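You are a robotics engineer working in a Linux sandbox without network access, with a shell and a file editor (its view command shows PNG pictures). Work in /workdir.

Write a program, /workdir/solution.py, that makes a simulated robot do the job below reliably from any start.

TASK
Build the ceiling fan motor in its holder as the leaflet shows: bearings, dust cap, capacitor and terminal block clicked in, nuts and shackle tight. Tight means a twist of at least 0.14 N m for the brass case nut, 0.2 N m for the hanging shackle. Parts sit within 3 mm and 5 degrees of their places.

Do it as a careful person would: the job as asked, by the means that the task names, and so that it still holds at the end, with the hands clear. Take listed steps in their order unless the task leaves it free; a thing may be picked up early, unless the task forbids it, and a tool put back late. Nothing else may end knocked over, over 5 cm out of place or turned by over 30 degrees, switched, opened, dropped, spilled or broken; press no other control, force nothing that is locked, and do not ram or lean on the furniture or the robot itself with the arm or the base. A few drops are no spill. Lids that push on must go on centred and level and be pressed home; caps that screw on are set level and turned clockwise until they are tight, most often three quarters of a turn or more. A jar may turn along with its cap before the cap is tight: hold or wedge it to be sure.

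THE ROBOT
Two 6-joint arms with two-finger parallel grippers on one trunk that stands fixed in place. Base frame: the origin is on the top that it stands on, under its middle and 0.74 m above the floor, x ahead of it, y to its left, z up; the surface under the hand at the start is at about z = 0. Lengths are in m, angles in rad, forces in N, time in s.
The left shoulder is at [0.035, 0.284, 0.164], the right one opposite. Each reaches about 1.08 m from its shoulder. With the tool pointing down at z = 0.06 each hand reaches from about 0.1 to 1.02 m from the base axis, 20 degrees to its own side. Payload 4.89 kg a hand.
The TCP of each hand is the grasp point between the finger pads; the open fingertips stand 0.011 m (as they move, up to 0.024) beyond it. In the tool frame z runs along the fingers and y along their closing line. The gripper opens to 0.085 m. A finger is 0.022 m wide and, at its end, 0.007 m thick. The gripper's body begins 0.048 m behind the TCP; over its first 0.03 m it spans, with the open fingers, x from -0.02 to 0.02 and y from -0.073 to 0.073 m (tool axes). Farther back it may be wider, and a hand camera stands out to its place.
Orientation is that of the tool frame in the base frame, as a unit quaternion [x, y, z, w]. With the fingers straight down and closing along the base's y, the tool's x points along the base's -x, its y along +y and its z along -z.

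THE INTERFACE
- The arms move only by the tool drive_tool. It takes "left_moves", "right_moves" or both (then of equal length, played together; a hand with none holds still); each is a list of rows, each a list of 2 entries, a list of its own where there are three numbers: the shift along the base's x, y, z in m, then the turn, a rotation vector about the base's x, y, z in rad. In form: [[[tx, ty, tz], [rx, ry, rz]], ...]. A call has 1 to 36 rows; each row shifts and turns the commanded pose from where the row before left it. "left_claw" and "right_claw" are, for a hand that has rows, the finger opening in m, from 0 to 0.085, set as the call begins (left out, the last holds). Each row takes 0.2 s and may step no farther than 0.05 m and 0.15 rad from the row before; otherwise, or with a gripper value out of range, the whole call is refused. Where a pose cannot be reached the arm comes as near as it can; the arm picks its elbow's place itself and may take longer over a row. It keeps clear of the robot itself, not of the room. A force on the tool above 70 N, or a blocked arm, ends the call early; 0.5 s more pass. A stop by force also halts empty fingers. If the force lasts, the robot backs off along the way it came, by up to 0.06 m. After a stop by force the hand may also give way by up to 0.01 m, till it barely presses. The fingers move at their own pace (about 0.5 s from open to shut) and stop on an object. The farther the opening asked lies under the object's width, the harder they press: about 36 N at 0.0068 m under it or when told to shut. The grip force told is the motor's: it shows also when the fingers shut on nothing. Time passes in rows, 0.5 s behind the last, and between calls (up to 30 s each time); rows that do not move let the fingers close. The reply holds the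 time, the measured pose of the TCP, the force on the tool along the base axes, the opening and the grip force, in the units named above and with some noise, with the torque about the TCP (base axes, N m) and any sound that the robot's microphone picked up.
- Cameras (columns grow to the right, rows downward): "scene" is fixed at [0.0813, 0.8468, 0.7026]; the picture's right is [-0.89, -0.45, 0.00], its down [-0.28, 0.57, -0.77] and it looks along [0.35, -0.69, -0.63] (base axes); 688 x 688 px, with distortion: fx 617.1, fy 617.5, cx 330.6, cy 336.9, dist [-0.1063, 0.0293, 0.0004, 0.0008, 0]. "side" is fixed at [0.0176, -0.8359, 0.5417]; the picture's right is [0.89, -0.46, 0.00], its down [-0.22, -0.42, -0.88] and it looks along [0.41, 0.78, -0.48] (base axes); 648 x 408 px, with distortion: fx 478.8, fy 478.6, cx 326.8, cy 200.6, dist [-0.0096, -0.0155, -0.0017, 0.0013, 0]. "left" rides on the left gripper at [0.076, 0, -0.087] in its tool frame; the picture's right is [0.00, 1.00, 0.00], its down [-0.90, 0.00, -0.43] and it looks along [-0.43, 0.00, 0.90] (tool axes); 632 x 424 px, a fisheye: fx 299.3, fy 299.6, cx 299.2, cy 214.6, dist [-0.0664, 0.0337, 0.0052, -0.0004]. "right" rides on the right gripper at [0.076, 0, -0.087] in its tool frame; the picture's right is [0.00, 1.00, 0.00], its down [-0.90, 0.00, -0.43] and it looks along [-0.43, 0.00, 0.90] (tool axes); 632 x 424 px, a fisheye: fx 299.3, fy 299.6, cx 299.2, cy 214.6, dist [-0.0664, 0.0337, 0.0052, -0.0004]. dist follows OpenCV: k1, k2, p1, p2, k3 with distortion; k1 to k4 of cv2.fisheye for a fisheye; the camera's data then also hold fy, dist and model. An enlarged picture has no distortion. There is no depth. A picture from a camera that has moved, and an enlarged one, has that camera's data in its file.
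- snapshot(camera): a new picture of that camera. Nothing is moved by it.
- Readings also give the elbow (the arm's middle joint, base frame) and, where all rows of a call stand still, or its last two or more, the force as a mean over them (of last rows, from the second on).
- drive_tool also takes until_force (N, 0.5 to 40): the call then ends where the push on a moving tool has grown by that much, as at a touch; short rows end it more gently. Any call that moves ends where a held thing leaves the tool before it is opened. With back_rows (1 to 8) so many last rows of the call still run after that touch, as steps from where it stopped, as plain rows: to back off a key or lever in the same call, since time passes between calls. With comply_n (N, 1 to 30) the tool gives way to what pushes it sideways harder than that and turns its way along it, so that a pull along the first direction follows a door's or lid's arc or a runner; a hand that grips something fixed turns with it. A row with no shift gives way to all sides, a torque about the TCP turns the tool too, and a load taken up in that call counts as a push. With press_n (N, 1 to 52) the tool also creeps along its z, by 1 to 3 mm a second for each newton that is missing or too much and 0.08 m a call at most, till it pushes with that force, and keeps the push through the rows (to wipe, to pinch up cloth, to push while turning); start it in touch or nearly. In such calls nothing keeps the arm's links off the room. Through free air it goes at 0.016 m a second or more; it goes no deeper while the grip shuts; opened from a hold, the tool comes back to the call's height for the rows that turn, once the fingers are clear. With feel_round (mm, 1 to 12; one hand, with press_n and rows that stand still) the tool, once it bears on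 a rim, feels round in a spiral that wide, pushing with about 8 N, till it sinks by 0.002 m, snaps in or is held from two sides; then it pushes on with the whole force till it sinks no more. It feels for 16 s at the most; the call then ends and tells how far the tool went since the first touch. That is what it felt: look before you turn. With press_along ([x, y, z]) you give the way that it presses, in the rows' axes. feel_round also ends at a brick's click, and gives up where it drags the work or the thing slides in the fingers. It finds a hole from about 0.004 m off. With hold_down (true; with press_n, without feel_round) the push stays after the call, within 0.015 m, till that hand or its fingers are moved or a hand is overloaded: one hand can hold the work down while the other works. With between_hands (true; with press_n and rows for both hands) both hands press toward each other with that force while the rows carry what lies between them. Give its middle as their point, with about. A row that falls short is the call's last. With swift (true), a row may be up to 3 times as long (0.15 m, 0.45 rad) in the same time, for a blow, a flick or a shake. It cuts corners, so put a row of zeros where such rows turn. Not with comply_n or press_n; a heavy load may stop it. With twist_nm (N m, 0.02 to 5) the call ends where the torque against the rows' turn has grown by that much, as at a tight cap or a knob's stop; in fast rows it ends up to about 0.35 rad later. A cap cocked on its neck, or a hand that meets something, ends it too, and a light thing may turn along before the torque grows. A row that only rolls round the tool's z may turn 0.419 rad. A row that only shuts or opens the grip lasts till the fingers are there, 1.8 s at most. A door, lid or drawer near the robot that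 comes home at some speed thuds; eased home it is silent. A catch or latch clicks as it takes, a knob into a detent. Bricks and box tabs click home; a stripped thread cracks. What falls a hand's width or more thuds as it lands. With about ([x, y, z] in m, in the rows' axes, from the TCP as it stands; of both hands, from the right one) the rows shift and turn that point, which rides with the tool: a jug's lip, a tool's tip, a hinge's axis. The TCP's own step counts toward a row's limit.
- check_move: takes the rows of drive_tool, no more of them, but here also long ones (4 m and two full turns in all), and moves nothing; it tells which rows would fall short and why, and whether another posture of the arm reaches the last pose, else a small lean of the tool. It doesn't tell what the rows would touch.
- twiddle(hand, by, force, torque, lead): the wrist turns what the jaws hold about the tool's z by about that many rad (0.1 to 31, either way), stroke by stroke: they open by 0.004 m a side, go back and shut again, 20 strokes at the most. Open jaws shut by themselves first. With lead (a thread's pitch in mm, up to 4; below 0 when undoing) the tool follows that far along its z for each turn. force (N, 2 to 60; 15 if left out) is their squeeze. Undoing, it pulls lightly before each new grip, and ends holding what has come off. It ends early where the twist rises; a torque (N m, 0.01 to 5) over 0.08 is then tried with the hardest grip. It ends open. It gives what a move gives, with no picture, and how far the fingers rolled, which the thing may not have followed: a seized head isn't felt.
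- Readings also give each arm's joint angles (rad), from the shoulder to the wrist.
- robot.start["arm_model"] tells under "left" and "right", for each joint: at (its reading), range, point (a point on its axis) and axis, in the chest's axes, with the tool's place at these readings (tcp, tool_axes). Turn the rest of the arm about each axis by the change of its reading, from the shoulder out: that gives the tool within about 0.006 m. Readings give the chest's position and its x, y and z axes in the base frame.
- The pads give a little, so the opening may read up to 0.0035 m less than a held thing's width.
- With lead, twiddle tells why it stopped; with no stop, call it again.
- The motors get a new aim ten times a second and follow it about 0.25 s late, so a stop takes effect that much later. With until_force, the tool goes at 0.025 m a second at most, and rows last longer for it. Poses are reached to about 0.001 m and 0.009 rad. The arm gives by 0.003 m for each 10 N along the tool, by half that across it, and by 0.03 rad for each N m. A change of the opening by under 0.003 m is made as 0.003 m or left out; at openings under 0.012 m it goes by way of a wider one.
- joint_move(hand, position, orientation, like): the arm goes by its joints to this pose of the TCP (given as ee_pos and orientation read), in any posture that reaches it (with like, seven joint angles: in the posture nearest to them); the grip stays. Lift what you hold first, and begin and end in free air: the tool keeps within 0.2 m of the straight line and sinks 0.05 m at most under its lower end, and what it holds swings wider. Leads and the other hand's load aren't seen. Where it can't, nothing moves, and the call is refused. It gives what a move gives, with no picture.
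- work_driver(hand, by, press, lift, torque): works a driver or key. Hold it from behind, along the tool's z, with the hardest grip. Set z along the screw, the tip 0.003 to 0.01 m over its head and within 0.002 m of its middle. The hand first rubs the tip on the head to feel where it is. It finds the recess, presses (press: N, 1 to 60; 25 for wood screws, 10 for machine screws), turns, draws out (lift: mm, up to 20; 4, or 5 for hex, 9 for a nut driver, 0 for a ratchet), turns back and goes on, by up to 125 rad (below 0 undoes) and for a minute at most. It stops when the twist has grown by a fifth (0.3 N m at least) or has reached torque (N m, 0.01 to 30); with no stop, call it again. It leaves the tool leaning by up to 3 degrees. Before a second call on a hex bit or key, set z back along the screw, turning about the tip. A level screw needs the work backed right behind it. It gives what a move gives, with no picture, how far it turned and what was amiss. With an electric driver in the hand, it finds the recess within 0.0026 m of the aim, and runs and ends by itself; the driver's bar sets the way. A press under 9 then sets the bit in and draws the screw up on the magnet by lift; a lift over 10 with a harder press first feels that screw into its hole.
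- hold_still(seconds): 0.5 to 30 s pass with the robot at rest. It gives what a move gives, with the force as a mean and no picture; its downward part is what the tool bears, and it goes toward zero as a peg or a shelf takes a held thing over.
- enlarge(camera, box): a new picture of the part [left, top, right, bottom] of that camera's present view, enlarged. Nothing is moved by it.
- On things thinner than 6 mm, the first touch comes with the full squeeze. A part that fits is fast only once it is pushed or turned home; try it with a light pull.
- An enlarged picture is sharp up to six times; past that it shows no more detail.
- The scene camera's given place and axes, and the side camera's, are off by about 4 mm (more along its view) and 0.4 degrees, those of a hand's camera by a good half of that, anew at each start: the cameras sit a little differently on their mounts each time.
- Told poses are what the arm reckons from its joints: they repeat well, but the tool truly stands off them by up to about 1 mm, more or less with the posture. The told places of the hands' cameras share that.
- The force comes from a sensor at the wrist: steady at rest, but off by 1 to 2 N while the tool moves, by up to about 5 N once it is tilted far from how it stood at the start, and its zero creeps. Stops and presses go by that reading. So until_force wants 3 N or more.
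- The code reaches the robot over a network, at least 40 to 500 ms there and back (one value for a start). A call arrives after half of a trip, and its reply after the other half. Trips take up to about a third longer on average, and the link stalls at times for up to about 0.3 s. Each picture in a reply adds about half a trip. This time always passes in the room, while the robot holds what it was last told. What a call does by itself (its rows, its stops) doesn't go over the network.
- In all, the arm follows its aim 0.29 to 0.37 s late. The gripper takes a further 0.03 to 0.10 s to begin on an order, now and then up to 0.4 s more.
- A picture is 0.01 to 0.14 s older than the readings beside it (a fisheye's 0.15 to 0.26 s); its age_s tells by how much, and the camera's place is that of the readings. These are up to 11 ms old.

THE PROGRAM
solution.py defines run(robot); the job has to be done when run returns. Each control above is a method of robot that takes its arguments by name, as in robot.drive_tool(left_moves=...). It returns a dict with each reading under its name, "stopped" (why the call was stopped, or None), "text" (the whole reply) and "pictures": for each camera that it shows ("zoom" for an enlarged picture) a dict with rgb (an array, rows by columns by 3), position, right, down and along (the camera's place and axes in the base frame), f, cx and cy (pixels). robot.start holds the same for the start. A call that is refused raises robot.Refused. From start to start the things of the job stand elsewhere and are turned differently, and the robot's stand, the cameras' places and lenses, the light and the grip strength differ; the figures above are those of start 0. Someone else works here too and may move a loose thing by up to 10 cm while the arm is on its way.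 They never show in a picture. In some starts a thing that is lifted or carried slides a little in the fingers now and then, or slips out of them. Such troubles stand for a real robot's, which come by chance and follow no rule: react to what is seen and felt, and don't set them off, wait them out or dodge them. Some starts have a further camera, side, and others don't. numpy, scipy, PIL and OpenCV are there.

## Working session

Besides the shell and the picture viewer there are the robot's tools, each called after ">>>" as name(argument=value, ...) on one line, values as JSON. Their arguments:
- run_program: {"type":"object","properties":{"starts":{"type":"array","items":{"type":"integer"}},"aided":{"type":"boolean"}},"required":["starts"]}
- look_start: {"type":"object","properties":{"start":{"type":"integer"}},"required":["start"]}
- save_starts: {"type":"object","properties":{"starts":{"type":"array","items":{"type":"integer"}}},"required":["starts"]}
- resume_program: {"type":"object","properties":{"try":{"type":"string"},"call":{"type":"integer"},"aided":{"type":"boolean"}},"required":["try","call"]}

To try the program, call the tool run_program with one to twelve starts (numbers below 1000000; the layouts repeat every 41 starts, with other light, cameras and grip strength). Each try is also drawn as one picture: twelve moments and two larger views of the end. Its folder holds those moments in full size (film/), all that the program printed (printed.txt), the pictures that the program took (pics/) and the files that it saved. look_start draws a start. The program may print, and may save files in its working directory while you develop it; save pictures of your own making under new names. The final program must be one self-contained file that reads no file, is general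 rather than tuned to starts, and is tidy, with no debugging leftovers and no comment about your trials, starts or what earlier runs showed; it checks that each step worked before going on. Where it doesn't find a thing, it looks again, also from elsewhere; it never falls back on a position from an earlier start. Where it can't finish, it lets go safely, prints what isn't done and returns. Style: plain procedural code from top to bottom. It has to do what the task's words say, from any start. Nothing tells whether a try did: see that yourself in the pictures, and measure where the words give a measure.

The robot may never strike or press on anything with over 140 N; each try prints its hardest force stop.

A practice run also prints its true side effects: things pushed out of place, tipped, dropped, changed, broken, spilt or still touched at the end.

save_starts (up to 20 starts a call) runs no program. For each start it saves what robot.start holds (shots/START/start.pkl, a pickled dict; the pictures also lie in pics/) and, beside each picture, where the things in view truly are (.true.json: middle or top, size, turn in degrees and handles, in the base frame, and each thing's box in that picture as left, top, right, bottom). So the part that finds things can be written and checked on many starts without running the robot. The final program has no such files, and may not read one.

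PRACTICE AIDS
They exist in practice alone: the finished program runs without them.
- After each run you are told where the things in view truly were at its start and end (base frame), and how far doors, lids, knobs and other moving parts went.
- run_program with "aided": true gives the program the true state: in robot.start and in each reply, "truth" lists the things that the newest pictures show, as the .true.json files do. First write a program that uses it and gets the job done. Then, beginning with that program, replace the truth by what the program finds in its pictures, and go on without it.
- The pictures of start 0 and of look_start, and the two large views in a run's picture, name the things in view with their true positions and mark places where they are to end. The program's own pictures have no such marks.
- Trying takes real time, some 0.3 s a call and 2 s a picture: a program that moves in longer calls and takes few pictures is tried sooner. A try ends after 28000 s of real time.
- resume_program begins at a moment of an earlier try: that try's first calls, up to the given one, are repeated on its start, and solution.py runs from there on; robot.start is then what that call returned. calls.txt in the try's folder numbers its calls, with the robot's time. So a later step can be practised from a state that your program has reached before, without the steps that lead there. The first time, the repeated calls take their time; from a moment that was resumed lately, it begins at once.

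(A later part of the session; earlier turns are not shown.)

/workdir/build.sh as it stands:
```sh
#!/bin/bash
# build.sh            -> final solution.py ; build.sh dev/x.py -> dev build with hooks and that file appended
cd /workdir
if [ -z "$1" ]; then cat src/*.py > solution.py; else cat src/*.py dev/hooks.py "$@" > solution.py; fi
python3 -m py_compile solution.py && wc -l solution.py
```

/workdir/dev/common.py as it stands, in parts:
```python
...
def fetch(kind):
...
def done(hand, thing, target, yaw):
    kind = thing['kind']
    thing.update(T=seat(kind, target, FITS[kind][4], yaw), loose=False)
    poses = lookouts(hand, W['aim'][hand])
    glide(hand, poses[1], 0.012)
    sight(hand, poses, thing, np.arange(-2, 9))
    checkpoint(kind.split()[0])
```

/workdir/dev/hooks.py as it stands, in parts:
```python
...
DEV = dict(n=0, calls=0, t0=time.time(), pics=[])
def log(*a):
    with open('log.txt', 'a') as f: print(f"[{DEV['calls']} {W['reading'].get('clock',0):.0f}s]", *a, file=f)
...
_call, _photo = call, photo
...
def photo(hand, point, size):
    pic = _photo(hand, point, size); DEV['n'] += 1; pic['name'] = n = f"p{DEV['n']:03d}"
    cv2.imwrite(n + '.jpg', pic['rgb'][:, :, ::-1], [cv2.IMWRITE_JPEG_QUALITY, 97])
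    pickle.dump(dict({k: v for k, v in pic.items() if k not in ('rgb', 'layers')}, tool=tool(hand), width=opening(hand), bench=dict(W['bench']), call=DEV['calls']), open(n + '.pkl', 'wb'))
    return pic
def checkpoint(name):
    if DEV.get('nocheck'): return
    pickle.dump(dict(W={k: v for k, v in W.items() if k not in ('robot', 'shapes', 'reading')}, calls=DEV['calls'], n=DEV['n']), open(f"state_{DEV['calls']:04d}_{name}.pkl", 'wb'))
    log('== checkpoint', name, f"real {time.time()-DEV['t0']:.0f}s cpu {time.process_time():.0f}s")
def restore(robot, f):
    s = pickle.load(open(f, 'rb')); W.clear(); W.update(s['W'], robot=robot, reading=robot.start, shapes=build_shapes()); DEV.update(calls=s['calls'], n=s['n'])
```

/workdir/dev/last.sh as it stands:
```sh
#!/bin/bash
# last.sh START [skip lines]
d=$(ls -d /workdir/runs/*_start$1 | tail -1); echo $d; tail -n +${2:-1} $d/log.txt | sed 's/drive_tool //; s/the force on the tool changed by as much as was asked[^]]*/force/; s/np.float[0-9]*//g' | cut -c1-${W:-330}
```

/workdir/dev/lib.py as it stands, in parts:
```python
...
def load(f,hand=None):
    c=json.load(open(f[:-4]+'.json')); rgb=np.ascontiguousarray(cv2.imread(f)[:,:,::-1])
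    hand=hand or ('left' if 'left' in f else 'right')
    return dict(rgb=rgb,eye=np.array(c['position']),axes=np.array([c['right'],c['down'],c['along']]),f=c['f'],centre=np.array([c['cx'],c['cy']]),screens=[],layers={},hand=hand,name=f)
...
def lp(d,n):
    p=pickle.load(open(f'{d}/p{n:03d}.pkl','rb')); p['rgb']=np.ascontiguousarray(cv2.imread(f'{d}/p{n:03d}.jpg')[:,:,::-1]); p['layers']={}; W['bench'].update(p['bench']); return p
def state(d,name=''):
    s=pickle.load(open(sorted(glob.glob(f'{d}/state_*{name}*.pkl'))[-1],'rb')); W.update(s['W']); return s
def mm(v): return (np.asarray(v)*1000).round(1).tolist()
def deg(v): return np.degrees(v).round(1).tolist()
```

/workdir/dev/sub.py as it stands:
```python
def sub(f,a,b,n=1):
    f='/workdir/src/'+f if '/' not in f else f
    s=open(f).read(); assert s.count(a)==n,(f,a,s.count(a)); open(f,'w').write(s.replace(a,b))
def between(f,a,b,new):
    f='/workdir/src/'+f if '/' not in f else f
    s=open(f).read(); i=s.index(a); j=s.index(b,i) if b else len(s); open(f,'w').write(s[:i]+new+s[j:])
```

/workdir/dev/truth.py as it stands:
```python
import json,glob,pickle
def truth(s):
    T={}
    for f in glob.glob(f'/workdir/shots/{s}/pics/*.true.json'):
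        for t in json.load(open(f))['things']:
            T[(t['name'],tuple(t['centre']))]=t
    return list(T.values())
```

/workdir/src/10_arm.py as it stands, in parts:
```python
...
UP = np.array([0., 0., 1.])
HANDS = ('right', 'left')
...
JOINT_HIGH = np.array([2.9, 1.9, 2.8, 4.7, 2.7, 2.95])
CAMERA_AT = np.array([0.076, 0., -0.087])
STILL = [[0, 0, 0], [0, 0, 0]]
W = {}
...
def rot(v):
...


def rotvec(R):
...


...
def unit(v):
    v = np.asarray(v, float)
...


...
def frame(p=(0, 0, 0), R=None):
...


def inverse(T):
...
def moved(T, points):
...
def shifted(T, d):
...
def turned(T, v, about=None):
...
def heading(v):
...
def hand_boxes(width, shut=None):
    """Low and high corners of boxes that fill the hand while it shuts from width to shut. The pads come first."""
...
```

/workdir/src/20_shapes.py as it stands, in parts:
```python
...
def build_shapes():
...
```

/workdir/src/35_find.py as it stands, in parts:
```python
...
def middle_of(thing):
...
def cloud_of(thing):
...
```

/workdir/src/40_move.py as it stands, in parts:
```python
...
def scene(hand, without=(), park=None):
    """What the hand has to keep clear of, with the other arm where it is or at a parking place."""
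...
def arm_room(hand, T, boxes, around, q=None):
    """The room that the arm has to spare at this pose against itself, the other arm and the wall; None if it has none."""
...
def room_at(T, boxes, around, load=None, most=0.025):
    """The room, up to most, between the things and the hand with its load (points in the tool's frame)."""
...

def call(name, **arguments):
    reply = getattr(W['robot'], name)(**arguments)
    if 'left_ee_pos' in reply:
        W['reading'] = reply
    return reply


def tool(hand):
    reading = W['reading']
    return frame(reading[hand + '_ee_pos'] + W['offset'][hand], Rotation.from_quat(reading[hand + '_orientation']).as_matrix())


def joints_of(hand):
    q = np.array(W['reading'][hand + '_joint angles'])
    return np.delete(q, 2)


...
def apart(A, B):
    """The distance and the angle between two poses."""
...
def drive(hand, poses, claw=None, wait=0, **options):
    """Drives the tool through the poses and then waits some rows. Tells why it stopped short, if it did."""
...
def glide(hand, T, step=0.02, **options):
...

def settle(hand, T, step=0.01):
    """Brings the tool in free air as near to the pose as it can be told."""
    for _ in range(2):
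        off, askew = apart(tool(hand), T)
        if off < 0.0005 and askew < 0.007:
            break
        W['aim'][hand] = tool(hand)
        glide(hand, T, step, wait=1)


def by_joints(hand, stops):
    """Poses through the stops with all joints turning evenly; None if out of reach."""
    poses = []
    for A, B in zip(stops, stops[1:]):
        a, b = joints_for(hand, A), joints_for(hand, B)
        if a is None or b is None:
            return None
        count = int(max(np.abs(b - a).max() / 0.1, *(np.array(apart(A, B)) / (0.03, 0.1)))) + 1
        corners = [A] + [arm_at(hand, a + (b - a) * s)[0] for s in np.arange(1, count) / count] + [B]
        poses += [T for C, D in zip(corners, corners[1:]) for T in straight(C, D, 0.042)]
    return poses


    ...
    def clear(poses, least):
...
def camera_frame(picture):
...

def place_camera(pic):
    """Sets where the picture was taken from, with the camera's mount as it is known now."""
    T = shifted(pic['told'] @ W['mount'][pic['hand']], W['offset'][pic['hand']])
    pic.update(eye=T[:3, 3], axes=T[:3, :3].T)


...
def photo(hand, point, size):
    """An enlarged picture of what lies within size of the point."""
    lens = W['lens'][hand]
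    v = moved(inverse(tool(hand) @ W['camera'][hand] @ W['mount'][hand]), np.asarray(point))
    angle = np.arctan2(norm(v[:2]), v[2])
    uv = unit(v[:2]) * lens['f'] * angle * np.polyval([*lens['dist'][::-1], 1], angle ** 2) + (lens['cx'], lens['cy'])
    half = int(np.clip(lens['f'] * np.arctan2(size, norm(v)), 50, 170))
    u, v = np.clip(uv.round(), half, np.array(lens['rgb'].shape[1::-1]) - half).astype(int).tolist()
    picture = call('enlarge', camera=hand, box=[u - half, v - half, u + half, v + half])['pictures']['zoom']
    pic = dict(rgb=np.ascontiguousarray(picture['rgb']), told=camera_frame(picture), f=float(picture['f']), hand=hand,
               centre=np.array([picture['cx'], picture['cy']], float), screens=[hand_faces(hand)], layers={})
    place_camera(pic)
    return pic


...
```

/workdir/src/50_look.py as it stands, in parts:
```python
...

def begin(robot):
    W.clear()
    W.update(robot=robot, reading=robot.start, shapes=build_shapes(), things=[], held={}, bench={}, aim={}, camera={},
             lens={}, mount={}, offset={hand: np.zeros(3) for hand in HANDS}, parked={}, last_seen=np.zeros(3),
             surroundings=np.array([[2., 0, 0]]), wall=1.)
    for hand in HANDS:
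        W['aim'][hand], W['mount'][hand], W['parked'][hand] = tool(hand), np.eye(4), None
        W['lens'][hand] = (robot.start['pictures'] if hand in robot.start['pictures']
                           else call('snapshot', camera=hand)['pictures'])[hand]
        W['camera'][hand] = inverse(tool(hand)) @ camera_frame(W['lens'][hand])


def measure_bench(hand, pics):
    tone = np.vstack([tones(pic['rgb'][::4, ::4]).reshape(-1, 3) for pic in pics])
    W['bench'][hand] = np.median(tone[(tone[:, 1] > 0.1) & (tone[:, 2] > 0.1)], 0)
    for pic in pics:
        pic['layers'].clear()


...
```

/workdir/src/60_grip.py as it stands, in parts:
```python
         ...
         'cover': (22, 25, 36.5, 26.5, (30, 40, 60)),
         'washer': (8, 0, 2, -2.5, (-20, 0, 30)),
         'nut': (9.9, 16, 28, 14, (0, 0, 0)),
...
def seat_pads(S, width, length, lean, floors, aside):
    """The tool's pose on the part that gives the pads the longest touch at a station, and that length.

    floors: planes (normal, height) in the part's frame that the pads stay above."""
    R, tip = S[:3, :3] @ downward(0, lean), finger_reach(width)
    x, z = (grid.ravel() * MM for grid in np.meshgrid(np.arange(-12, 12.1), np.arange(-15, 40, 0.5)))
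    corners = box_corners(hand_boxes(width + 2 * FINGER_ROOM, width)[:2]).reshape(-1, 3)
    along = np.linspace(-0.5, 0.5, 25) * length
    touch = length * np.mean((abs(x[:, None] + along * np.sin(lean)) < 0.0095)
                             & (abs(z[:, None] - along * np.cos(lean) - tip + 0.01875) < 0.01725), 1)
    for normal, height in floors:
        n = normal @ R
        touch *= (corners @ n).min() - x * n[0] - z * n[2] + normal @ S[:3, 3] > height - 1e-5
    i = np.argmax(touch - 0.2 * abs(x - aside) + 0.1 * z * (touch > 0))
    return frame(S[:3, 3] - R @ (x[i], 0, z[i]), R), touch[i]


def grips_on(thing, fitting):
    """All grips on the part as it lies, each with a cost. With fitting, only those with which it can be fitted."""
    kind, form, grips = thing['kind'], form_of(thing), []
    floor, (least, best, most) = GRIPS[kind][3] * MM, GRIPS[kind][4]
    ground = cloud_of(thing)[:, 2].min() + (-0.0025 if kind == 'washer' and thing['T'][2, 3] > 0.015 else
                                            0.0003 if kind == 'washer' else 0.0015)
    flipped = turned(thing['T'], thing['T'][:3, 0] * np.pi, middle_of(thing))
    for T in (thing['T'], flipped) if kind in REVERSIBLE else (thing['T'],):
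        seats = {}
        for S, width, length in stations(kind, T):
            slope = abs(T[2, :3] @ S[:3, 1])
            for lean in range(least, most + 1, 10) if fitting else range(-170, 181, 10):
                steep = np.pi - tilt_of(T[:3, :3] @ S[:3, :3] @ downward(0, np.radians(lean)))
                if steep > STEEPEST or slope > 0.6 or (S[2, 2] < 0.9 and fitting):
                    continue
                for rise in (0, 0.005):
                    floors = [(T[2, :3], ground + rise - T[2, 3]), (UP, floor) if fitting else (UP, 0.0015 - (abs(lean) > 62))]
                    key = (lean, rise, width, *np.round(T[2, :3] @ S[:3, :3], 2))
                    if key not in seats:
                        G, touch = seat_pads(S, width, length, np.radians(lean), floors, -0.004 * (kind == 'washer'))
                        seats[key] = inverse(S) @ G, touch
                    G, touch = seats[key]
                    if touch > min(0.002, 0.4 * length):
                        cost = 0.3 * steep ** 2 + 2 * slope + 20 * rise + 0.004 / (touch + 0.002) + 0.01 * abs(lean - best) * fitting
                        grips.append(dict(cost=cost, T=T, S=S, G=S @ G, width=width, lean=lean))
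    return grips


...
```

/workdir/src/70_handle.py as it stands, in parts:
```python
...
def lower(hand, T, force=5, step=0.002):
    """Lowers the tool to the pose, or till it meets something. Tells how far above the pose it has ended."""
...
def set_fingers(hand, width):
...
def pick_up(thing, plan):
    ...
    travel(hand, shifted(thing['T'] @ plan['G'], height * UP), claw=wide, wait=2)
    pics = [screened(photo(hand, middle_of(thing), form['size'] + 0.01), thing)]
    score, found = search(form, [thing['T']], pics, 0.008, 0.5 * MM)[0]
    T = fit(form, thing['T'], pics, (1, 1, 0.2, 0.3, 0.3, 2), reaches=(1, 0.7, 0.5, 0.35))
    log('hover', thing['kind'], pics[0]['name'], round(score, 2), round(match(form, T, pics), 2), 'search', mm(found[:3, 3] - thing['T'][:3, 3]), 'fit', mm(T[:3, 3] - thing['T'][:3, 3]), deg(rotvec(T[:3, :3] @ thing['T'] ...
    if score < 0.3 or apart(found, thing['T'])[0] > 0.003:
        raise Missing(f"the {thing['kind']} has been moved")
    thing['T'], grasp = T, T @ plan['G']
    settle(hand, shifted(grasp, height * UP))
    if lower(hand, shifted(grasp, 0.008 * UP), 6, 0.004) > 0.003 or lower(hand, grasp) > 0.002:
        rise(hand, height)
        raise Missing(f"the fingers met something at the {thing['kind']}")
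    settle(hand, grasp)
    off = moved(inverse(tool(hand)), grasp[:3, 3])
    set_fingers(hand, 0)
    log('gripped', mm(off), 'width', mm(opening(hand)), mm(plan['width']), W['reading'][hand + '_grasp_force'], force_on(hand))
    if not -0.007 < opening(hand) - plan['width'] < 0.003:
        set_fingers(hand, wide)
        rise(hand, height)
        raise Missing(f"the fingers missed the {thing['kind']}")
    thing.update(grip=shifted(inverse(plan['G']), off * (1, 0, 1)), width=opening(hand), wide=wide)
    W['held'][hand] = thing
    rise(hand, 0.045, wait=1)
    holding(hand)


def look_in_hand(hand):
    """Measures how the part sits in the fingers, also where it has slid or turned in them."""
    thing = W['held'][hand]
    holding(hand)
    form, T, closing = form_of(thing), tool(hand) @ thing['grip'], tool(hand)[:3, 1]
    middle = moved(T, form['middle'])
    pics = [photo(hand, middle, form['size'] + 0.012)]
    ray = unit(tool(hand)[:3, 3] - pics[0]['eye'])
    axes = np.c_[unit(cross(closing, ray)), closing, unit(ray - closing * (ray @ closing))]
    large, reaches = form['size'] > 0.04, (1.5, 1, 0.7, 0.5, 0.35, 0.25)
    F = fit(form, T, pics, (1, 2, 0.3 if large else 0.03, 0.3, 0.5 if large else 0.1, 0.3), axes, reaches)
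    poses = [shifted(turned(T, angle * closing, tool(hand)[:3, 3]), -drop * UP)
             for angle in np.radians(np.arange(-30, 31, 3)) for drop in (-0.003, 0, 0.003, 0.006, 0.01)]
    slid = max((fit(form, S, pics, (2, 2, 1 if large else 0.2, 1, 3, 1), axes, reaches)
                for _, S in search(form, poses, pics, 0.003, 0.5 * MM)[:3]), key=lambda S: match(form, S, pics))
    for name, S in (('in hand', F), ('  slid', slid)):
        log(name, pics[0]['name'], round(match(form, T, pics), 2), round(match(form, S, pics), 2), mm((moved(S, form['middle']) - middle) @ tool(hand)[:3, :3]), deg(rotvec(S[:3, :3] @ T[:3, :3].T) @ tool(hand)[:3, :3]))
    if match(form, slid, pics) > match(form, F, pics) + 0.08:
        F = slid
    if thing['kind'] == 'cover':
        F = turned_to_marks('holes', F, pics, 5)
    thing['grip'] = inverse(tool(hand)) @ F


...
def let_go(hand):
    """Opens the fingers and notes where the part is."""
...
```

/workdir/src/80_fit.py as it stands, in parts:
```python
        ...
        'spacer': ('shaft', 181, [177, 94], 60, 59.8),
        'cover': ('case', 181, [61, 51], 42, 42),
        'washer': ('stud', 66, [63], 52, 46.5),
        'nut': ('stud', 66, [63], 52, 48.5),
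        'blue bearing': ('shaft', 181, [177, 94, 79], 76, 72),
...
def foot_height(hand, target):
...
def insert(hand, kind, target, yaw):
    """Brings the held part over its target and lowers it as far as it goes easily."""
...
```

```bash
cd /workdir && python3 - <<'E'
exec(open('dev/lib.py').read())
s=state('runs/018_start0','cover'); print({h:mm(W['offset'][h]) for h in HANDS}, {h:(mm(W['mount'][h][:3,3]),deg(rotvec(W['mount'][h][:3,:3]))) for h in HANDS}, {h:mm(W['camera'][h][:3,3]) for h in HANDS})
for n in range(41,72):
    p=lp('runs/018_start0',n); Tt=shifted(p['tool'],-W['offset'][p['hand']]); R=inverse(Tt)@p['told']
    print(n,p['hand'],mm(R[:3,3]),(1000*rotvec(R[:3,:3]@W['camera'][p['hand']][:3,:3].T)).round(1),'yaw',deg(heading(Tt[:3,0])), 'world',mm(Tt[:3,:3]@(R[:3,3]-CAMERA_AT)))
E
```

```text
{'right': [0.9, 0.1, -0.6], 'left': [-0.9, -0.1, 0.9]} {'right': ([0.2, 1.1, 0.5], [0.3, 0.1, 0.0]), 'left': ([-0.9, 1.3, -1.2], [0.1, -0.0, 0.0])} {'right': [76.7, 0.6, -86.5], 'left': [74.9, 0.4, -87.2]}
41 left [74.9, 0.0, -87.5] [ 2.3 -0.5 -1.5] yaw -150.3 world [1.0, 0.6, 0.5]
42 left [74.9, -0.1, -87.1] [ 0.8 -0.7 -1.2] yaw -149.8 world [1.0, 0.5, 0.1]
43 left [75.9, 0.5, -87.1] [-0.6  0.8 -1.9] yaw 105.1 world [0.5, -0.0, 0.0]
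44 left [75.7, 1.0, -87.1] [-0.5  0.4 -2.4] yaw 105.1 world [1.0, -0.0, -0.1]
45 left [75.9, 0.6, -87.1] [-1.6 -0.4 -1.7] yaw 105.1 world [0.6, 0.0, 0.0]
46 left [76.0, 0.7, -86.9] [-1.3  0.  -2.1] yaw 105.0 world [0.6, 0.2, -0.1]
47 left [76.1, 1.0, -87.2] [-0.7  1.  -3.2] yaw 105.8 world [1.0, 0.2, 0.2]
48 left [75.7, 0.3, -87.1] [-0.8  1.2 -3.4] yaw 105.8 world [0.4, -0.2, -0.1]
49 right [76.7, 0.2, -87.1] [-1.2  3.1 -0.5] yaw 150.5 world [-0.5, 0.5, 0.1]
50 right [76.8, 0.4, -87.0] [-0.8  2.8 -0.5] yaw 150.5 world [-0.5, 0.7, 0.0]
51 right [75.1, -0.5, -86.8] [1.4 3.3 0.1] yaw 0.1 world [-0.9, 0.5, -0.2]
52 right [74.7, -0.8, -86.5] [2.4 4.  0.3] yaw 0.1 world [-1.3, 0.8, -0.5]
53 right [76.6, -0.9, -86.7] [-0.4  3.3 -0.9] yaw 83.7 world [-0.8, 0.7, -0.3]
54 right [74.8, -0.8, -86.4] [ 1.4  2.5 -1.6] yaw -0.3 world [-1.2, 0.8, -0.6]
55 right [74.6, -0.9, -87.0] [ 1.   4.2 -1.8] yaw -0.3 world [-1.4, 0.9, -0.0]
56 right [74.7, -0.9, -86.8] [ 1.   4.2 -1.6] yaw -0.3 world [-1.3, 0.9, -0.2]
57 right [74.8, -0.3, -86.5] [ 0.   2.5 -2.8] yaw -30.3 world [-0.9, 0.9, -0.5]
58 right [74.2, -0.1, -86.9] [ 1.3  4.  -0.5] yaw -30.1 world [-1.5, 1.0, -0.1]
59 right [76.4, -0.3, -86.7] [-1.4  3.7 -1.9] yaw 119.7 world [-0.5, 0.2, -0.3]
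60 right [76.5, -0.6, -86.9] [-1.7  3.2 -2. ] yaw 119.7 world [-0.8, 0.2, -0.1]
61 right [76.3, -1.1, -86.9] [-2.3  3.7 -0.1] yaw 90.3 world [-1.1, 0.3, -0.1]
62 right [76.4, -0.8, -86.4] [-0.8  2.1 -0.4] yaw 89.8 world [-0.8, 0.4, -0.6]
63 right [76.2, -0.7, -86.7] [-0.7  4.7  0.1] yaw 89.8 world [-0.7, 0.2, -0.3]
64 right [76.6, -0.2, -86.7] [0.1 1.6 0.2] yaw 119.7 world [-0.5, 0.4, -0.3]
65 right [76.9, -0.4, -86.9] [-0.2  1.3  0.1] yaw 119.7 world [-0.8, 0.6, -0.1]
66 right [74.9, 0.9, -87.1] [ 3.6  1.7 -0.8] yaw -89.7 world [-0.9, 1.1, 0.1]
67 right [77.0, -0.4, -87.0] [-0.2  0.9 -0.5] yaw 120.1 world [-0.8, 0.6, 0.0]
68 right [76.8, -0.4, -86.8] [-2.2  2.  -0.3] yaw 120.1 world [-0.7, 0.5, -0.2]
69 right [77.0, -0.3, -86.9] [-1.9  2.2  0. ] yaw 120.1 world [-0.8, 0.7, -0.1]
70 right [76.6, 0.2, -86.9] [ 0.2 -0.2 -0.9] yaw 179.7 world [-0.6, 0.2, -0.1]
71 right [76.5, 0.6, -86.9] [ 0.4  1.6 -0.7] yaw 179.7 world [-0.5, 0.6, -0.1]
```

```bash
cd /workdir && python3 - <<'E'
exec(open('dev/lib.py').read())
s=state('runs/018_start0','cover')
data={h:[] for h in HANDS}
for d in ('014','016','018','019'):
  for f in sorted(glob.glob(f'runs/{d}_start0/p*.pkl')):
    p=pickle.load(open(f,'rb'))
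    if int(f[-7:-4])>14: data[p['hand']].append((shifted(p['tool'],-W['offset'][p['hand']]),p['told']))
for h in HANDS:
    A=np.vstack([np.c_[T[:3,:3],np.eye(3)] for T,C in data[h]]); b=np.concatenate([C[:3,3]-T[:3,3] for T,C in data[h]])
    x=np.linalg.lstsq(A,b,rcond=None)[0]; print(h,len(data[h]),mm(x),(1000*(b-A@x).reshape(-1,3).std(0)).round(2))
    R0=rot([0,-np.radians(25.5),0])@rot([0,0,np.pi/2])
    b=np.concatenate([rotvec(C[:3,:3]@(T[:3,:3]@R0).T) for T,C in data[h]])
    x=np.linalg.lstsq(A,b,rcond=None)[0]; print('  rot',(1000*x).round(1),(1000*(b-A@x).reshape(-1,3).std(0)).round(2))
for s in range(0,20,2):
    st=pickle.load(open(f'shots/{s}/start.pkl','rb'))
    out=[]
    for h in HANDS:
        if h in st['pictures']:
            T=frame(st[h+'_ee_pos'],Rotation.from_quat(st[h+'_orientation']).as_matrix()); C=inverse(T)@camera_frame(st['pictures'][h])
            out+=[mm(C[:3,3]),(1000*rotvec(C[:3,:3]@R0.T)).round(1).tolist()]
    print(s,*out)
print(st['pictures']['left']['position'],st['pictures']['left']['right'],st['left_ee_pos'],st['left_orientation'])
E
```

```text
right 98 [75.7, -0.0, -87.0, -0.8, 0.6, -0.2] [0.22 0.18 0.18]
  rot [-0.   0.2  1.3  1.  -1.6  0.1] [0.85 0.89 0.88]
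left 20 [75.4, 0.2, -86.6, 0.5, 0.1, 0.7] [0.27 0.19 0.16]
  rot [ 0.1  1.  -0.2  0.4 -1.7 -1.2] [0.87 0.8  1.04]
0 [76.7, 0.6, -86.5] [-0.9, -2.1, 2.0] [74.9, 0.4, -87.2] [-0.9, -0.2, 1.8]
2 [76.3, -0.3, -86.8] [-0.4, 0.1, -0.1] [75.7, 0.7, -87.4] [0.0, -0.3, -0.8]
4 [74.7, -0.5, -87.1] [1.3, 0.0, -0.3] [76.4, -0.8, -87.6] [1.1, 1.0, 0.4]
6 [74.9, 0.1, -86.8] [-0.5, 1.0, -0.3] [76.0, -0.4, -87.3] [0.7, 1.7, 0.1]
8 [74.5, -0.3, -86.6] [0.3, 0.6, -2.1] [76.4, -0.5, -87.2] [1.4, 0.9, -1.5]
10 [74.7, -0.2, -86.5] [0.9, 0.9, 0.0] [75.9, -0.3, -87.1] [2.1, 0.6, -0.9]
12 [75.3, -0.5, -86.9] [-0.9, 0.7, 3.1] [76.2, 0.0, -87.5] [-1.0, 0.7, 2.7]
14 [75.0, -0.7, -87.0] [-0.5, 0.6, -0.9] [76.4, -0.3, -87.2] [-0.2, 0.9, -0.0]
16 [74.9, 0.8, -87.1] [0.3, 1.0, 0.2] [75.7, -0.7, -87.4] [0.5, 1.2, -0.7]
18 [75.9, 0.8, -87.1] [-1.0, -0.0, -0.5] [74.8, 0.0, -87.3] [-2.0, -0.7, 0.1]
[0.5418 0.1293 0.3572] [ 1.e-04  1.e+00 -0.e+00] [0.6166, 0.1291, 0.2699] [0.0, 1.0, -0.001, 0.0]
```

```bash
cd /workdir
python3 - <<'E'
exec(open('dev/sub.py').read())
sub('10_arm.py',"CAMERA_AT = np.array([0.076, 0., -0.087])","CAMERA_AT = np.array([0.0757, 0., -0.087])\nCAMERA_AXES = Rotation.from_euler('zy', [90, -25.5], degrees=True).as_matrix()")
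between('40_move.py',"def call(name","def joints_of",'''def call(name, **arguments):
    W['reading'], W['pictured'] = getattr(W['robot'], name)(**arguments), {}
    return W['reading']


def tool(hand):
    """The tool's pose: from its camera's place if a picture has just been taken, which is the steadier, else as read."""
    reading = W['reading']
    read = frame(reading[hand + '_ee_pos'] + np.mean(W['misread'][hand], 0),
                 Rotation.from_quat(reading[hand + '_orientation']).as_matrix())
    return shifted(W['pictured'].get(hand, read), W['offset'][hand])


''')
between('40_move.py',"def settle(","def by_joints",'''def settle(hand, T, step=0.01):
    """Corrects the tool's pose in free air if it is read clearly off."""
    if apart(tool(hand), T)[0] > 0.0008:
        W['aim'][hand] = tool(hand)
        glide(hand, T, step, wait=1)


''')
sub('40_move.py',"""def place_camera(pic):""","""def note_camera(hand, picture):
    \"\"\"Learns from a picture's data where the tool stands, and how far off its readings are.\"\"\"
    W['pictured'][hand] = camera_frame(picture) @ inverse(frame(CAMERA_AT, CAMERA_AXES))
    W['misread'][hand].append(W['pictured'][hand][:3, 3] - W['reading'][hand + '_ee_pos'])
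    W['aim'][hand] = tool(hand)


def place_camera(pic):""")
sub('40_move.py',"inverse(tool(hand) @ W['camera'][hand] @ W['mount'][hand])","inverse(tool(hand) @ frame(CAMERA_AT, CAMERA_AXES) @ W['mount'][hand])")
sub('40_move.py',"""['pictures']['zoom']
""","""['pictures']['zoom']
    note_camera(hand, picture)
""")
between('50_look.py',"def begin(","def measure_bench",'''def begin(robot):
    W.clear()
    W.update(robot=robot, reading=robot.start, shapes=build_shapes(), things=[], held={}, bench={}, aim={}, lens={},
             pictured={}, misread={}, mount={}, offset={}, parked={}, last_seen=np.zeros(3),
             surroundings=np.array([[2., 0, 0]]), wall=1.)
    for hand in HANDS:
        W['misread'][hand], W['mount'][hand], W['offset'][hand], W['parked'][hand] = [], np.eye(4), np.zeros(3), None
        W['lens'][hand] = (robot.start if hand in robot.start['pictures'] else call('snapshot', camera=hand))['pictures'][hand]
        note_camera(hand, W['lens'][hand])


''')
sub('60_grip.py',"'washer': (8, 0, 2, -2.5, (-20, 0, 30))","'washer': (8, 0, 2, -4.5, (-20, 0, 30))")
sub('60_grip.py',"""    ground = cloud_of(thing)[:, 2].min() + (-0.0025 if kind == 'washer' and thing['T'][2, 3] > 0.015 else
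                                            0.0003 if kind == 'washer' else 0.0015)
""","""    ground = cloud_of(thing)[:, 2].min() + (floor if kind == 'washer' else 0.0015)
""")
sub('70_handle.py',"""    settle(hand, grasp)
    off = moved(inverse(tool(hand)), grasp[:3, 3])
    set_fingers(hand, 0)
    log('gripped', mm(off), 'width'""","""    settle(hand, grasp)
    off = moved(inverse(tool(hand)), grasp[:3, 3])
    for width in (0.0175, 0.0135) if thing['kind'] == 'washer' else (0,):
        set_fingers(hand, width)
    log('gripped', mm(off), 'width'""")
sub('70_handle.py',"thing.update(grip=shifted(inverse(plan['G']), off * (1, 0, 1)),","thing.update(grip=shifted(inverse(plan['G']), 0.5 * off * (1, 0, 1)),")
sub('70_handle.py',"    ray = unit(tool(hand)[:3, 3] - pics[0]['eye'])","    ray = unit(middle - pics[0]['eye'])")
sub('70_handle.py',"""    settle(hand, shifted(grasp, height * UP))
    if lower(hand, shifted(grasp, 0.008 * UP), 6, 0.004) > 0.003 or lower(hand, grasp) > 0.002:""","""    heights = [height, *np.arange(height - 0.002, 0.01, -0.004), 0.008, 0.006, 0.004, 0.002, 0]
    if drive(hand, [shifted(grasp, z * UP) for z in heights], until_force=6) and apart(tool(hand), grasp)[0] > 0.002:""")
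sub('80_fit.py',"'cover': ('case', 181, [61, 51], 42, 42)","'cover': ('case', 181, [62, 51], 44, 44)")
sub('80_fit.py',"'washer': ('stud', 66, [63], 52, 46.5)","'washer': ('stud', 67, [64], 56, 48.5)")
sub('80_fit.py',"'nut': ('stud', 66, [63], 52, 48.5)","'nut': ('stud', 67, [64], 52, 50.5)")
sub('dev/hooks.py',"    pic = _photo(hand, point, size);","    aim = W['aim'][hand]; pic = _photo(hand, point, size); open('track.txt', 'a').write(f\"{DEV['n'] + 1} {hand} {mm(tool(hand)[:3, 3] - aim[:3, 3])} {mm(rotvec(tool(hand)[:3, :3] @ aim[:3, :3].T))}\\n\");")
sub('dev/hooks.py',"DEV.update(calls=s['calls'], n=s['n'])","DEV.update(calls=s['calls'], n=s['n'])\n    W['pictured'] = {}; W.setdefault('misread', {'right': [np.array([-.0008, .0006, -.0002])], 'left': [np.array([.0007, .0001, .0002])]})")
E
python3 -c "
exec(open('/workdir/dev/lib.py').read()); print(CAMERA_AXES.T.round(2))"
cat > dev/e9.py <<'E'
def run(robot):
    try:
        restore(robot, '/workdir/runs/018_start0/state_0195_cover.pkl'); W['case']['T'][:3, 3] = (0.3662, 0.0302, 0)
        for kind in ['washer', 'washer', 'washer']:
            hand, thing, target, yaw = fetch(kind)
            insert(hand, kind, target, yaw)
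            let_go(hand); done(hand, thing, target, yaw)
        hand, thing, target, yaw = fetch('nut')
        insert(hand, 'nut', target, yaw); checkpoint('nut_touch')
        photo(hand, middle_of(target), 0.03)
    except Exception:
        log(traceback.format_exc())
E
./build.sh dev/common.py dev/e9.py
```

```text
[[ 0.    1.    0.  ]
 [-0.9   0.   -0.43]
 [-0.43  0.    0.9 ]]
1770 solution.py
```

>>> resume_program(try="runs/018_start0", call=195)

```text
start 0: the program ran to its end; ended at 515 s after 3 calls; force stops 0; side effects: none; picture: runs/020_start0/film.png
truly, at the start (base frame, m): bright rotor ring middle [0.621, 0.421, 0.01], turned 5.0 degrees; rewound stator middle [0.441, -0.148, 0.082], turned -69.0 degrees; brass spacer middle [0.227, -0.244, 0.007], turned -83.0 degrees; small copper-brown cover middle [0.44, 0.23, 0.019], turned -90.0 degrees; case washer middle [0.438, -0.259, 0.021], turned -90.0 degrees; case washer middle [0.438, -0.305, 0.021], turned -90.0 degrees; case washer middle [0.438, -0.351, 0.021], turned -90.0 degrees; blue carrier plate middle [0.204, 0.397, 0.014], turned -13.0 degrees; black rubber sleeve middle [0.301, -0.342, 0.014], turned -51.0 degrees; copper-brown canopy middle [0.176, 0.147, 0.034], turned 104.0 degrees; red-sealed bearing middle [0.184, -0.294, 0.005], turned 33.0 degrees; brass case nut middle [0.214, 0.016, 0.01], turned 49.0 degrees; brass case nut middle [0.238, -0.057, 0.01], turned 30.0 degrees; brass case nut middle [0.23, -0.382, 0.01], turned 114.0 degrees; blue-sealed bearing middle [0.261, -0.148, 0.006], turned -2.0 degrees; steel dust cap middle [0.548, -0.386, 0.006], turned 168.0 degrees
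truly, at the end (base frame, m): rewound stator middle [0.366, 0.03, 0.099], turned 18.0 degrees; brass spacer middle [0.366, 0.03, 0.067], turned -171.0 degrees; small copper-brown cover middle [0.366, 0.03, 0.063], turned -90.0 degrees; case washer middle [0.438, -0.259, 0.021], turned -90.0 degrees; case washer middle [0.438, -0.305, 0.021], turned -90.0 degrees; case washer middle [0.438, -0.351, 0.021], turned -90.0 degrees; blue carrier plate middle [0.204, 0.397, 0.014], turned -13.0 degrees; black rubber sleeve middle [0.301, -0.342, 0.014], turned -51.0 degrees; copper-brown canopy middle [0.176, 0.147, 0.034], turned 104.0 degrees; brass case nut middle [0.214, 0.016, 0.01], turned 49.0 degrees; brass case nut middle [0.238, -0.057, 0.01], turned 30.0 degrees; brass case nut middle [0.23, -0.382, 0.01], turned 114.0 degrees; blue-sealed bearing middle [0.261, -0.148, 0.006], turned -2.0 degrees; steel dust cap middle [0.548, -0.386, 0.006], turned 168.0 degrees; white can capacitor middle [0.239, 0.27, 0.013], turned 159.0 degrees; terminal block middle [0.531, -0.238, 0.009], turned 100.0 degrees
```

```bash
cd /workdir && W=230 dev/last.sh 0; cat $(ls -d runs/*_start0 | tail -1)/track.txt
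```

```text
/workdir/runs/020_start0
[198 0s] Traceback (most recent call last):
  File "solution.py", line 1763, in run
    hand, thing, target, yaw = fetch(kind)
                               ~~~~~^^^^^^
  File "solution.py", line 1725, in fetch
    thing = locate(kind); thing['chosen'] = 2
  File "solution.py", line 1280, in locate
    if confirmed(thing, kind):
       ~~~~~~~~~^^^^^^^^^^^^^
  File "solution.py", line 1268, in confirmed
    if not inspect(thing):
           ~~~~~~~^^^^^^^
  File "solution.py", line 1243, in inspect
    pics = close_ups(thing, form_of(thing)['size'] + 0.016)
  File "solution.py", line 1186, in close_ups
    pics.append(photo(side, point, size))
                ~~~~~^^^^^^^^^^^^^^^^^^^
  File "solution.py", line 1709, in photo
    aim = W['aim'][hand]; pic = _photo(hand, point, size); open('track.txt', 'a').write(f"{DEV['n'] + 1} {hand} {mm(tool(hand)[:3, 3] - aim[:3, 3])} {mm(rotvec(tool(hand)[:3, :3] @ aim[:3, :3].T))}\n"); DEV['n'] += 1; pic['name'] 
                                ~~~~~~^^^^^^^^^^^^^^^^^^^
  File "solution.py", line 997, in photo
    note_camera(hand, picture)
    ~~~~~~~~~~~^^^^^^^^^^^^^^^
  File "solution.py", line 971, in note_camera
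    W['misread'][hand].append(W['pictured'][hand][:3, 3] - W['reading'][hand + '_ee_pos'])
                                                           ~~~~~~~~~~~~^^^^^^^^^^^^^^^^^^
KeyError: 'right_ee_pos'
cat: runs/020_start0/track.txt: No such file or directory
```

```bash
cd /workdir && python3 - <<'E'
exec(open('dev/sub.py').read())
between('40_move.py',"def call(name","def tool(",'''def call(name, **arguments):
    reply = getattr(W['robot'], name)(**arguments)
    if 'left_ee_pos' in reply:
        W['reading'], W['pictured'] = reply, {}
    return reply


''')
E
./build.sh dev/common.py dev/e9.py
```

```text
1772 solution.py
```

>>> resume_program(try="runs/018_start0", call=195)

```text
start 0: the program ran to its end; ended at 780 s after 114 calls; force stops 0; side effects: cf nut is still touched; picture: runs/021_start0/film.png
truly, at the start (base frame, m): bright rotor ring middle [0.621, 0.421, 0.01], turned 5.0 degrees; rewound stator middle [0.441, -0.148, 0.082], turned -69.0 degrees; brass spacer middle [0.227, -0.244, 0.007], turned -83.0 degrees; small copper-brown cover middle [0.44, 0.23, 0.019], turned -90.0 degrees; case washer middle [0.438, -0.259, 0.021], turned -90.0 degrees; case washer middle [0.438, -0.305, 0.021], turned -90.0 degrees; case washer middle [0.438, -0.351, 0.021], turned -90.0 degrees; blue carrier plate middle [0.204, 0.397, 0.014], turned -13.0 degrees; black rubber sleeve middle [0.301, -0.342, 0.014], turned -51.0 degrees; copper-brown canopy middle [0.176, 0.147, 0.034], turned 104.0 degrees; red-sealed bearing middle [0.184, -0.294, 0.005], turned 33.0 degrees; brass case nut middle [0.214, 0.016, 0.01], turned 49.0 degrees; brass case nut middle [0.238, -0.057, 0.01], turned 30.0 degrees; brass case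 nut middle [0.23, -0.382, 0.01], turned 114.0 degrees; blue-sealed bearing middle [0.261, -0.148, 0.006], turned -2.0 degrees; steel dust cap middle [0.548, -0.386, 0.006], turned 168.0 degrees
truly, at the end (base frame, m): rewound stator middle [0.366, 0.03, 0.099], turned 18.0 degrees; brass spacer middle [0.366, 0.03, 0.067], turned -171.0 degrees; small copper-brown cover middle [0.366, 0.03, 0.063], turned -90.0 degrees; case washer middle [0.426, -0.26, 0.013], turned -112.0 degrees; case washer middle [0.438, -0.305, 0.021], turned -90.0 degrees; case washer middle [0.434, -0.35, 0.02], turned -88.0 degrees; blue carrier plate middle [0.204, 0.397, 0.014], turned -13.0 degrees; black rubber sleeve middle [0.301, -0.342, 0.014], turned -51.0 degrees; copper-brown canopy middle [0.176, 0.147, 0.034], turned 104.0 degrees; brass case nut middle [0.214, 0.016, 0.01], turned 49.0 degrees; brass case nut middle [0.238, -0.057, 0.01], turned 30.0 degrees; brass case nut middle [0.439, 0.029, 0.07], turned -105.0 degrees; blue-sealed bearing middle [0.261, -0.148, 0.006], turned -2.0 degrees; steel dust cap middle [0.548, -0.386, 0.006], turned 168.0 degrees; white can capacitor middle [0.239, 0.27, 0.013], turned 159.0 degrees; terminal block middle [0.531, -0.238, 0.009], turned 100.0 degrees
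```

```bash
cd /workdir && W=230 dev/last.sh 0; cat $(ls -d runs/*_start0 | tail -1)/track.txt
```

```text
/workdir/runs/021_start0
[200 517s] located washer 49 0.89 [438.4, -258.6, 21.0] 0.0
[200 517s] plan True ['right', 0, 0] 2.3 [439.2, 30.1, 56.0]
[204 528s] sight stud p051 0.71 [0.5, -0.7, -0.6] [0.0, 0.0, 0.0]
[207 540s] hover washer p053 0.83 0.82 search [-0.5, 0.0, 0.0] fit [-0.4, -0.2, -0.0] [0.1, 0.0, -0.0]
[211 548s]    {'right_claw': 0.0135} -> ['stopped in row 4 (right hand): the held thing left the tool; the commanded pose is now the measured one'] [437.8, -255.7, 44.0] F [-0.2, 0.6, 0.3] M [-0.06, -0.04, 0.01] w 0.014
[211 548s] gripped [0.0, -0.3, 0.1] width 14.0 16.0 0.1 [-0.2  0.6  0.3]
[215 561s] in hand p054 0.05 0.09 [-0.3, 0.7, -0.3] [-0.0, -0.0, 0.0]
[215 561s]   slid p054 0.05 0.09 [13.4, -2.3, 8.9] [0.1, 31.0, -0.0]
[216 565s] == checkpoint washer_above real 43s cpu 2s
[217 569s]    {'until_force': 5} -> ["stopped in row 19 (right hand): force] [444.1, 30.1, 72.9] F [-0.4, 0.8, 1.0] M [-0.07, -0.09, -0.01] w 0.014
[217 569s] slid to 50.4 [-0.4  0.8  1. ]
[223 576s] sight washer p055 0.12 [0.8, 4.7, 8.1] [0.0, 0.1, -0.0]
[223 576s] == checkpoint washer real 56s cpu 2s
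[227 583s] located washer 57 0.84 [438.7, -304.4, 21.5] 4.1
[227 583s] plan True ['right', 0, 0] 2.53 [329.7, 93.4, 56.0]
[232 600s] sight stud p059 0.63 [0.8, -0.2, -0.2] [0.0, -0.0, 0.3]
[234 606s] hover washer p061 0.84 0.83 search [0.0, 0.0, 0.0] fit [0.3, -0.0, -0.1] [0.1, -0.0, -0.2]
[237 614s] gripped [-0.0, -0.2, 0.0] width 13.3 16.0 0.0 [-0.8  0.6  0.2]
[240 622s] in hand p062 0.02 0.05 [0.4, 0.6, 0.3] [0.0, -0.0, 0.0]
[240 622s]   slid p062 0.02 0.09 [3.9, -0.6, 3.6] [0.0, 14.3, -0.0]
[241 626s] == checkpoint washer_above real 95s cpu 4s
[242 631s]    {'until_force': 5} -> ["stopped in row 21 (right hand): force] [328.4, 96.2, 73.0] F [-0.3, 0.8, 1.0] M [-0.07, -0.07, 0.02] w 0.0133
[242 631s] slid to 49.6 [-0.3  0.8  1. ]
[248 638s] sight washer p063 0.11 [-3.8, -3.3, 4.0] [-0.0, 0.0, 0.1]
[248 638s] == checkpoint washer real 107s cpu 4s
[252 648s] located washer 65 0.76 [438.7, -350.2, 21.0] 0.0
[252 648s] plan True ['right', 0, 0] 1.85 [329.6, -33.0, 56.0]
[256 656s] sight stud p067 0.65 [0.4, -0.3, 0.0] [-0.0, -0.0, -0.2]
[258 662s] hover washer p069 0.62 0.61 search [-0.5, 0.0, 0.0] fit [-0.1, 0.1, 0.0] [0.1, 0.0, 0.0]
[261 669s]    {'right_claw': 0.0135} -> ['stopped in row 1 (right hand): the held thing left the tool; the commanded pose is now the measured one'] [438.2, -355.3, 43.3] F [-0.3, 0.3, 0.2] M [-0.04, -0.06, -0.02] w 0.0133
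[261 669s] gripped [-0.1, 0.1, 0.4] width 13.3 16.0 0.0 [-0.3  0.3  0.2]
[264 675s] in hand p070 0.03 0.05 [-0.4, 0.6, -0.3] [0.0, 0.0, -0.0]
[264 675s]   slid p070 0.03 0.24 [12.7, -5.0, 9.2] [0.2, 31.5, -0.1]
[265 680s] == checkpoint washer_above real 140s cpu 5s
[266 685s]    {'until_force': 5} -> ["stopped in row 21 (right hand): force] [321.5, -39.4, 80.9] F [1.1, 0.1, 0.1] M [-0.07, 0.01, -0.01] w 0.0133
[266 685s] slid to 48.2 [1.1 0.1 0.1]
[272 692s] sight washer p071 0.2 [3.4, -4.0, 2.0] [-0.3, 0.2, 0.1]
[272 692s] == checkpoint washer real 153s cpu 5s
[276 699s] located nut 73 0.79 [230.1, -380.4, 9.9] 90.0
[276 699s] plan False ['right', 0, -30] 1.37 [365.0, -140.0, 0.0]
[279 711s] hover nut p075 0.73 0.64 search [1.0, -1.5, 0.0] fit [0.8, -1.0, -0.1] [-0.1, -0.0, 0.0]
[282 718s] gripped [0.0, -0.2, 0.0] width 19.9 19.8 36.1 [-0.3 -0.9  2.7]
[286 730s] in hand p076 0.39 0.63 [-1.0, 0.4, -0.7] [-0.0, 0.0, 0.0]
[286 730s]   slid p076 0.39 0.65 [-2.2, 0.5, 2.0] [0.1, 2.9, -0.0]
[288 736s]    {'until_force': 3.5} -> ["stopped in row 7 (right hand): force] [352.3, -148.1, 34.5] F [1.0, 0.8, 1.1] M [-0.01, 0.08, -0.01] w 0.0199
[288 736s] set down 0.6
[294 746s] located nut 77 0.68 [364.9, -140.2, 14.0] 0.0
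[294 746s] plan True ['right', 0, 0] 0.81 [439.2, 30.1, 52.0]
[298 755s] sight stud p079 0.56 [0.6, -0.3, -0.2] [0.0, -0.0, 0.1]
[300 760s] hover nut p081 0.74 0.69 search [0.0, 0.0, 0.0] fit [0.4, -0.0, -0.1] [-0.1, -0.3, -0.1]
[303 767s] gripped [0.2, 0.3, 0.3] width 19.1 19.8 35.5 [-0.4  0.1  0.5]
[306 773s] in hand p082 0.45 0.57 [-0.6, 0.3, -0.4] [0.4, 0.0, -0.0]
[306 773s]   slid p082 0.45 0.64 [-13.1, 0.0, 2.4] [0.7, -32.1, 0.2]
[307 776s] == checkpoint nut_above real 224s cpu 10s
[308 779s]    {'until_force': 5} -> ["stopped in row 10 (right hand): force] [439.5, 28.3, 95.2] F [-0.4, -0.3, 0.7] M [0.0, -0.08, 0.0] w 0.0191
[308 779s] slid to 56.1 [-0.4 -0.3  0.7]
[308 779s] == checkpoint nut_touch real 228s cpu 10s
49 right [-1.2, 1.3, -0.4] [6.4, -4.3, 5.6]
50 right [-0.0, 0.1, -0.1] [0.4, 1.8, -2.1]
51 right [0.5, 0.5, -0.2] [0.6, 4.2, -4.3]
52 right [-0.4, -0.8, 0.2] [-3.7, -7.3, -4.4]
53 right [-1.0, 0.5, -0.6] [2.2, -1.6, 4.0]
54 right [-0.3, -0.1, -0.1] [-0.5, -0.9, -10.5]
55 right [-1.0, -0.2, 0.1] [5.3, -9.6, 7.5]
56 right [0.5, -0.2, -0.3] [-1.6, 5.0, -0.9]
57 right [0.6, 1.0, 0.2] [2.2, -2.4, -2.3]
58 right [-0.2, -0.6, 0.1] [-1.8, -0.0, -2.1]
59 right [-0.5, 0.4, 0.5] [-3.3, -0.9, 1.9]
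60 right [0.2, -0.4, -0.2] [5.6, -2.3, 1.9]
61 right [-0.2, -0.1, -0.7] [-0.4, 4.3, -2.9]
62 right [0.4, 0.1, 0.7] [-1.3, -6.4, -4.1]
63 right [-0.2, -0.3, 0.2] [0.4, -1.0, -2.5]
64 right [-0.3, -0.7, -0.5] [0.3, -1.4, -2.4]
65 right [0.3, 0.1, 0.1] [4.6, 2.3, 1.2]
66 right [0.1, -0.1, -0.5] [0.4, 1.2, 0.3]
67 right [-0.3, 0.4, 0.4] [4.1, 2.9, -5.7]
68 right [-0.0, -0.3, 0.5] [-4.0, -1.1, 2.7]
69 right [0.4, 0.6, -0.8] [1.8, -8.2, 0.9]
70 right [-0.2, -0.4, 0.3] [-0.1, -0.3, -4.1]
71 right [-1.1, 0.4, 1.0] [0.7, -2.1, -1.5]
72 right [-0.1, -0.1, -0.0] [1.0, -2.1, -1.8]
73 right [0.3, 0.5, 0.3] [2.5, 8.9, -2.3]
74 right [0.1, -0.3, -0.2] [1.7, -1.9, -3.0]
75 right [0.8, -0.1, -0.1] [2.8, -1.2, 3.1]
76 right [0.3, 0.1, 0.8] [7.3, -2.3, -2.6]
77 right [0.6, -0.6, 0.2] [0.4, -1.0, 1.0]
78 right [0.0, -0.2, -0.4] [-1.0, 3.9, 0.2]
79 right [-0.4, 0.4, 0.6] [-2.1, -1.8, 1.2]
80 right [-0.3, -0.0, -0.1] [3.9, 1.1, 1.2]
81 right [-0.3, -0.4, -0.3] [0.4, 3.1, -0.4]
82 right [-0.1, -0.1, 0.2] [1.8, -0.4, -4.6]
83 right [0.2, -0.1, 0.2] [-0.1, -2.1, -1.5]
```

```bash
cd /workdir
python3 - <<'E'
exec(open('dev/sub.py').read())
sub('60_grip.py',"for rise in (0, 0.005):","for rise in (0,) if kind == 'washer' else (0, 0.005):")
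sub('60_grip.py',"- tip + 0.01875) < 0.01725), 1)","- tip + 0.019) < 0.0165), 1)")
sub('40_move.py',"""    W['aim'][hand] = tool(hand)


def place_camera""","""    aim, T = W['aim'].get(hand, tool(hand)), tool(hand)
    W['aim'][hand] = shifted(turned(aim, 0.4 * rotvec(T[:3, :3] @ aim[:3, :3].T)), 0.4 * (T - aim)[:3, 3])


def place_camera""")
E
cat > dev/e11.py <<'E'
def window(hand, boxes, around):
    T, out = W['aim'][hand], []
    for sign in (1, -1):
        a = 0
        while abs(a) < 2.8:
            P = turned(T, (a + sign * 0.08) * UP)
            if room_at(P, boxes, around) < 0.003 or arm_room(hand, P, boxes, around) is None: break
            a += sign * 0.08
        out.append(a)
    return out
def run(robot):
    try:
        restore(robot, '/workdir/runs/021_start0/state_0308_nut_touch.pkl')
        hand, thing, target, yaw = W['fit']
        W['things'] = [t for t in W['things'] if t['kind'] != 'washer']
        hi, lo = window(hand, hand_boxes(0.028, 0.02), scene(hand)); log('window', hi, lo, joints_of(hand))
        R0 = W['aim'][hand][:3, :3]; a = 0; total = 0
        for k in range(10):
            n = int((a - lo) / 0.2); T = W['aim'][hand]
            stop = drive(hand, [turned(T, -0.2 * i * UP) for i in range(1, n + 1)], press_n=3, twist_nm=0.1)
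            b = rotvec(tool(hand)[:3, :3] @ R0.T)[2]; total += a - b
            log('stroke', k, round(total, 2), round(foot_height(hand, target), 2), stop)
            if stop: break
            set_fingers(hand, 0.028)
            T = frame(W['aim'][hand][:3, 3], R0); n = int((hi - b) / 0.35) + 1
            drive(hand, [turned(T, x * UP) for x in np.linspace(b, hi, n + 1)[1:]], wait=1); a = hi
            set_fingers(hand, 0)
            p = photo(hand, middle_of(target), 0.03)
        checkpoint('nut_turned')
    except Exception:
        log(traceback.format_exc())
E
./build.sh dev/common.py dev/e11.py
```

```text
1792 solution.py
```

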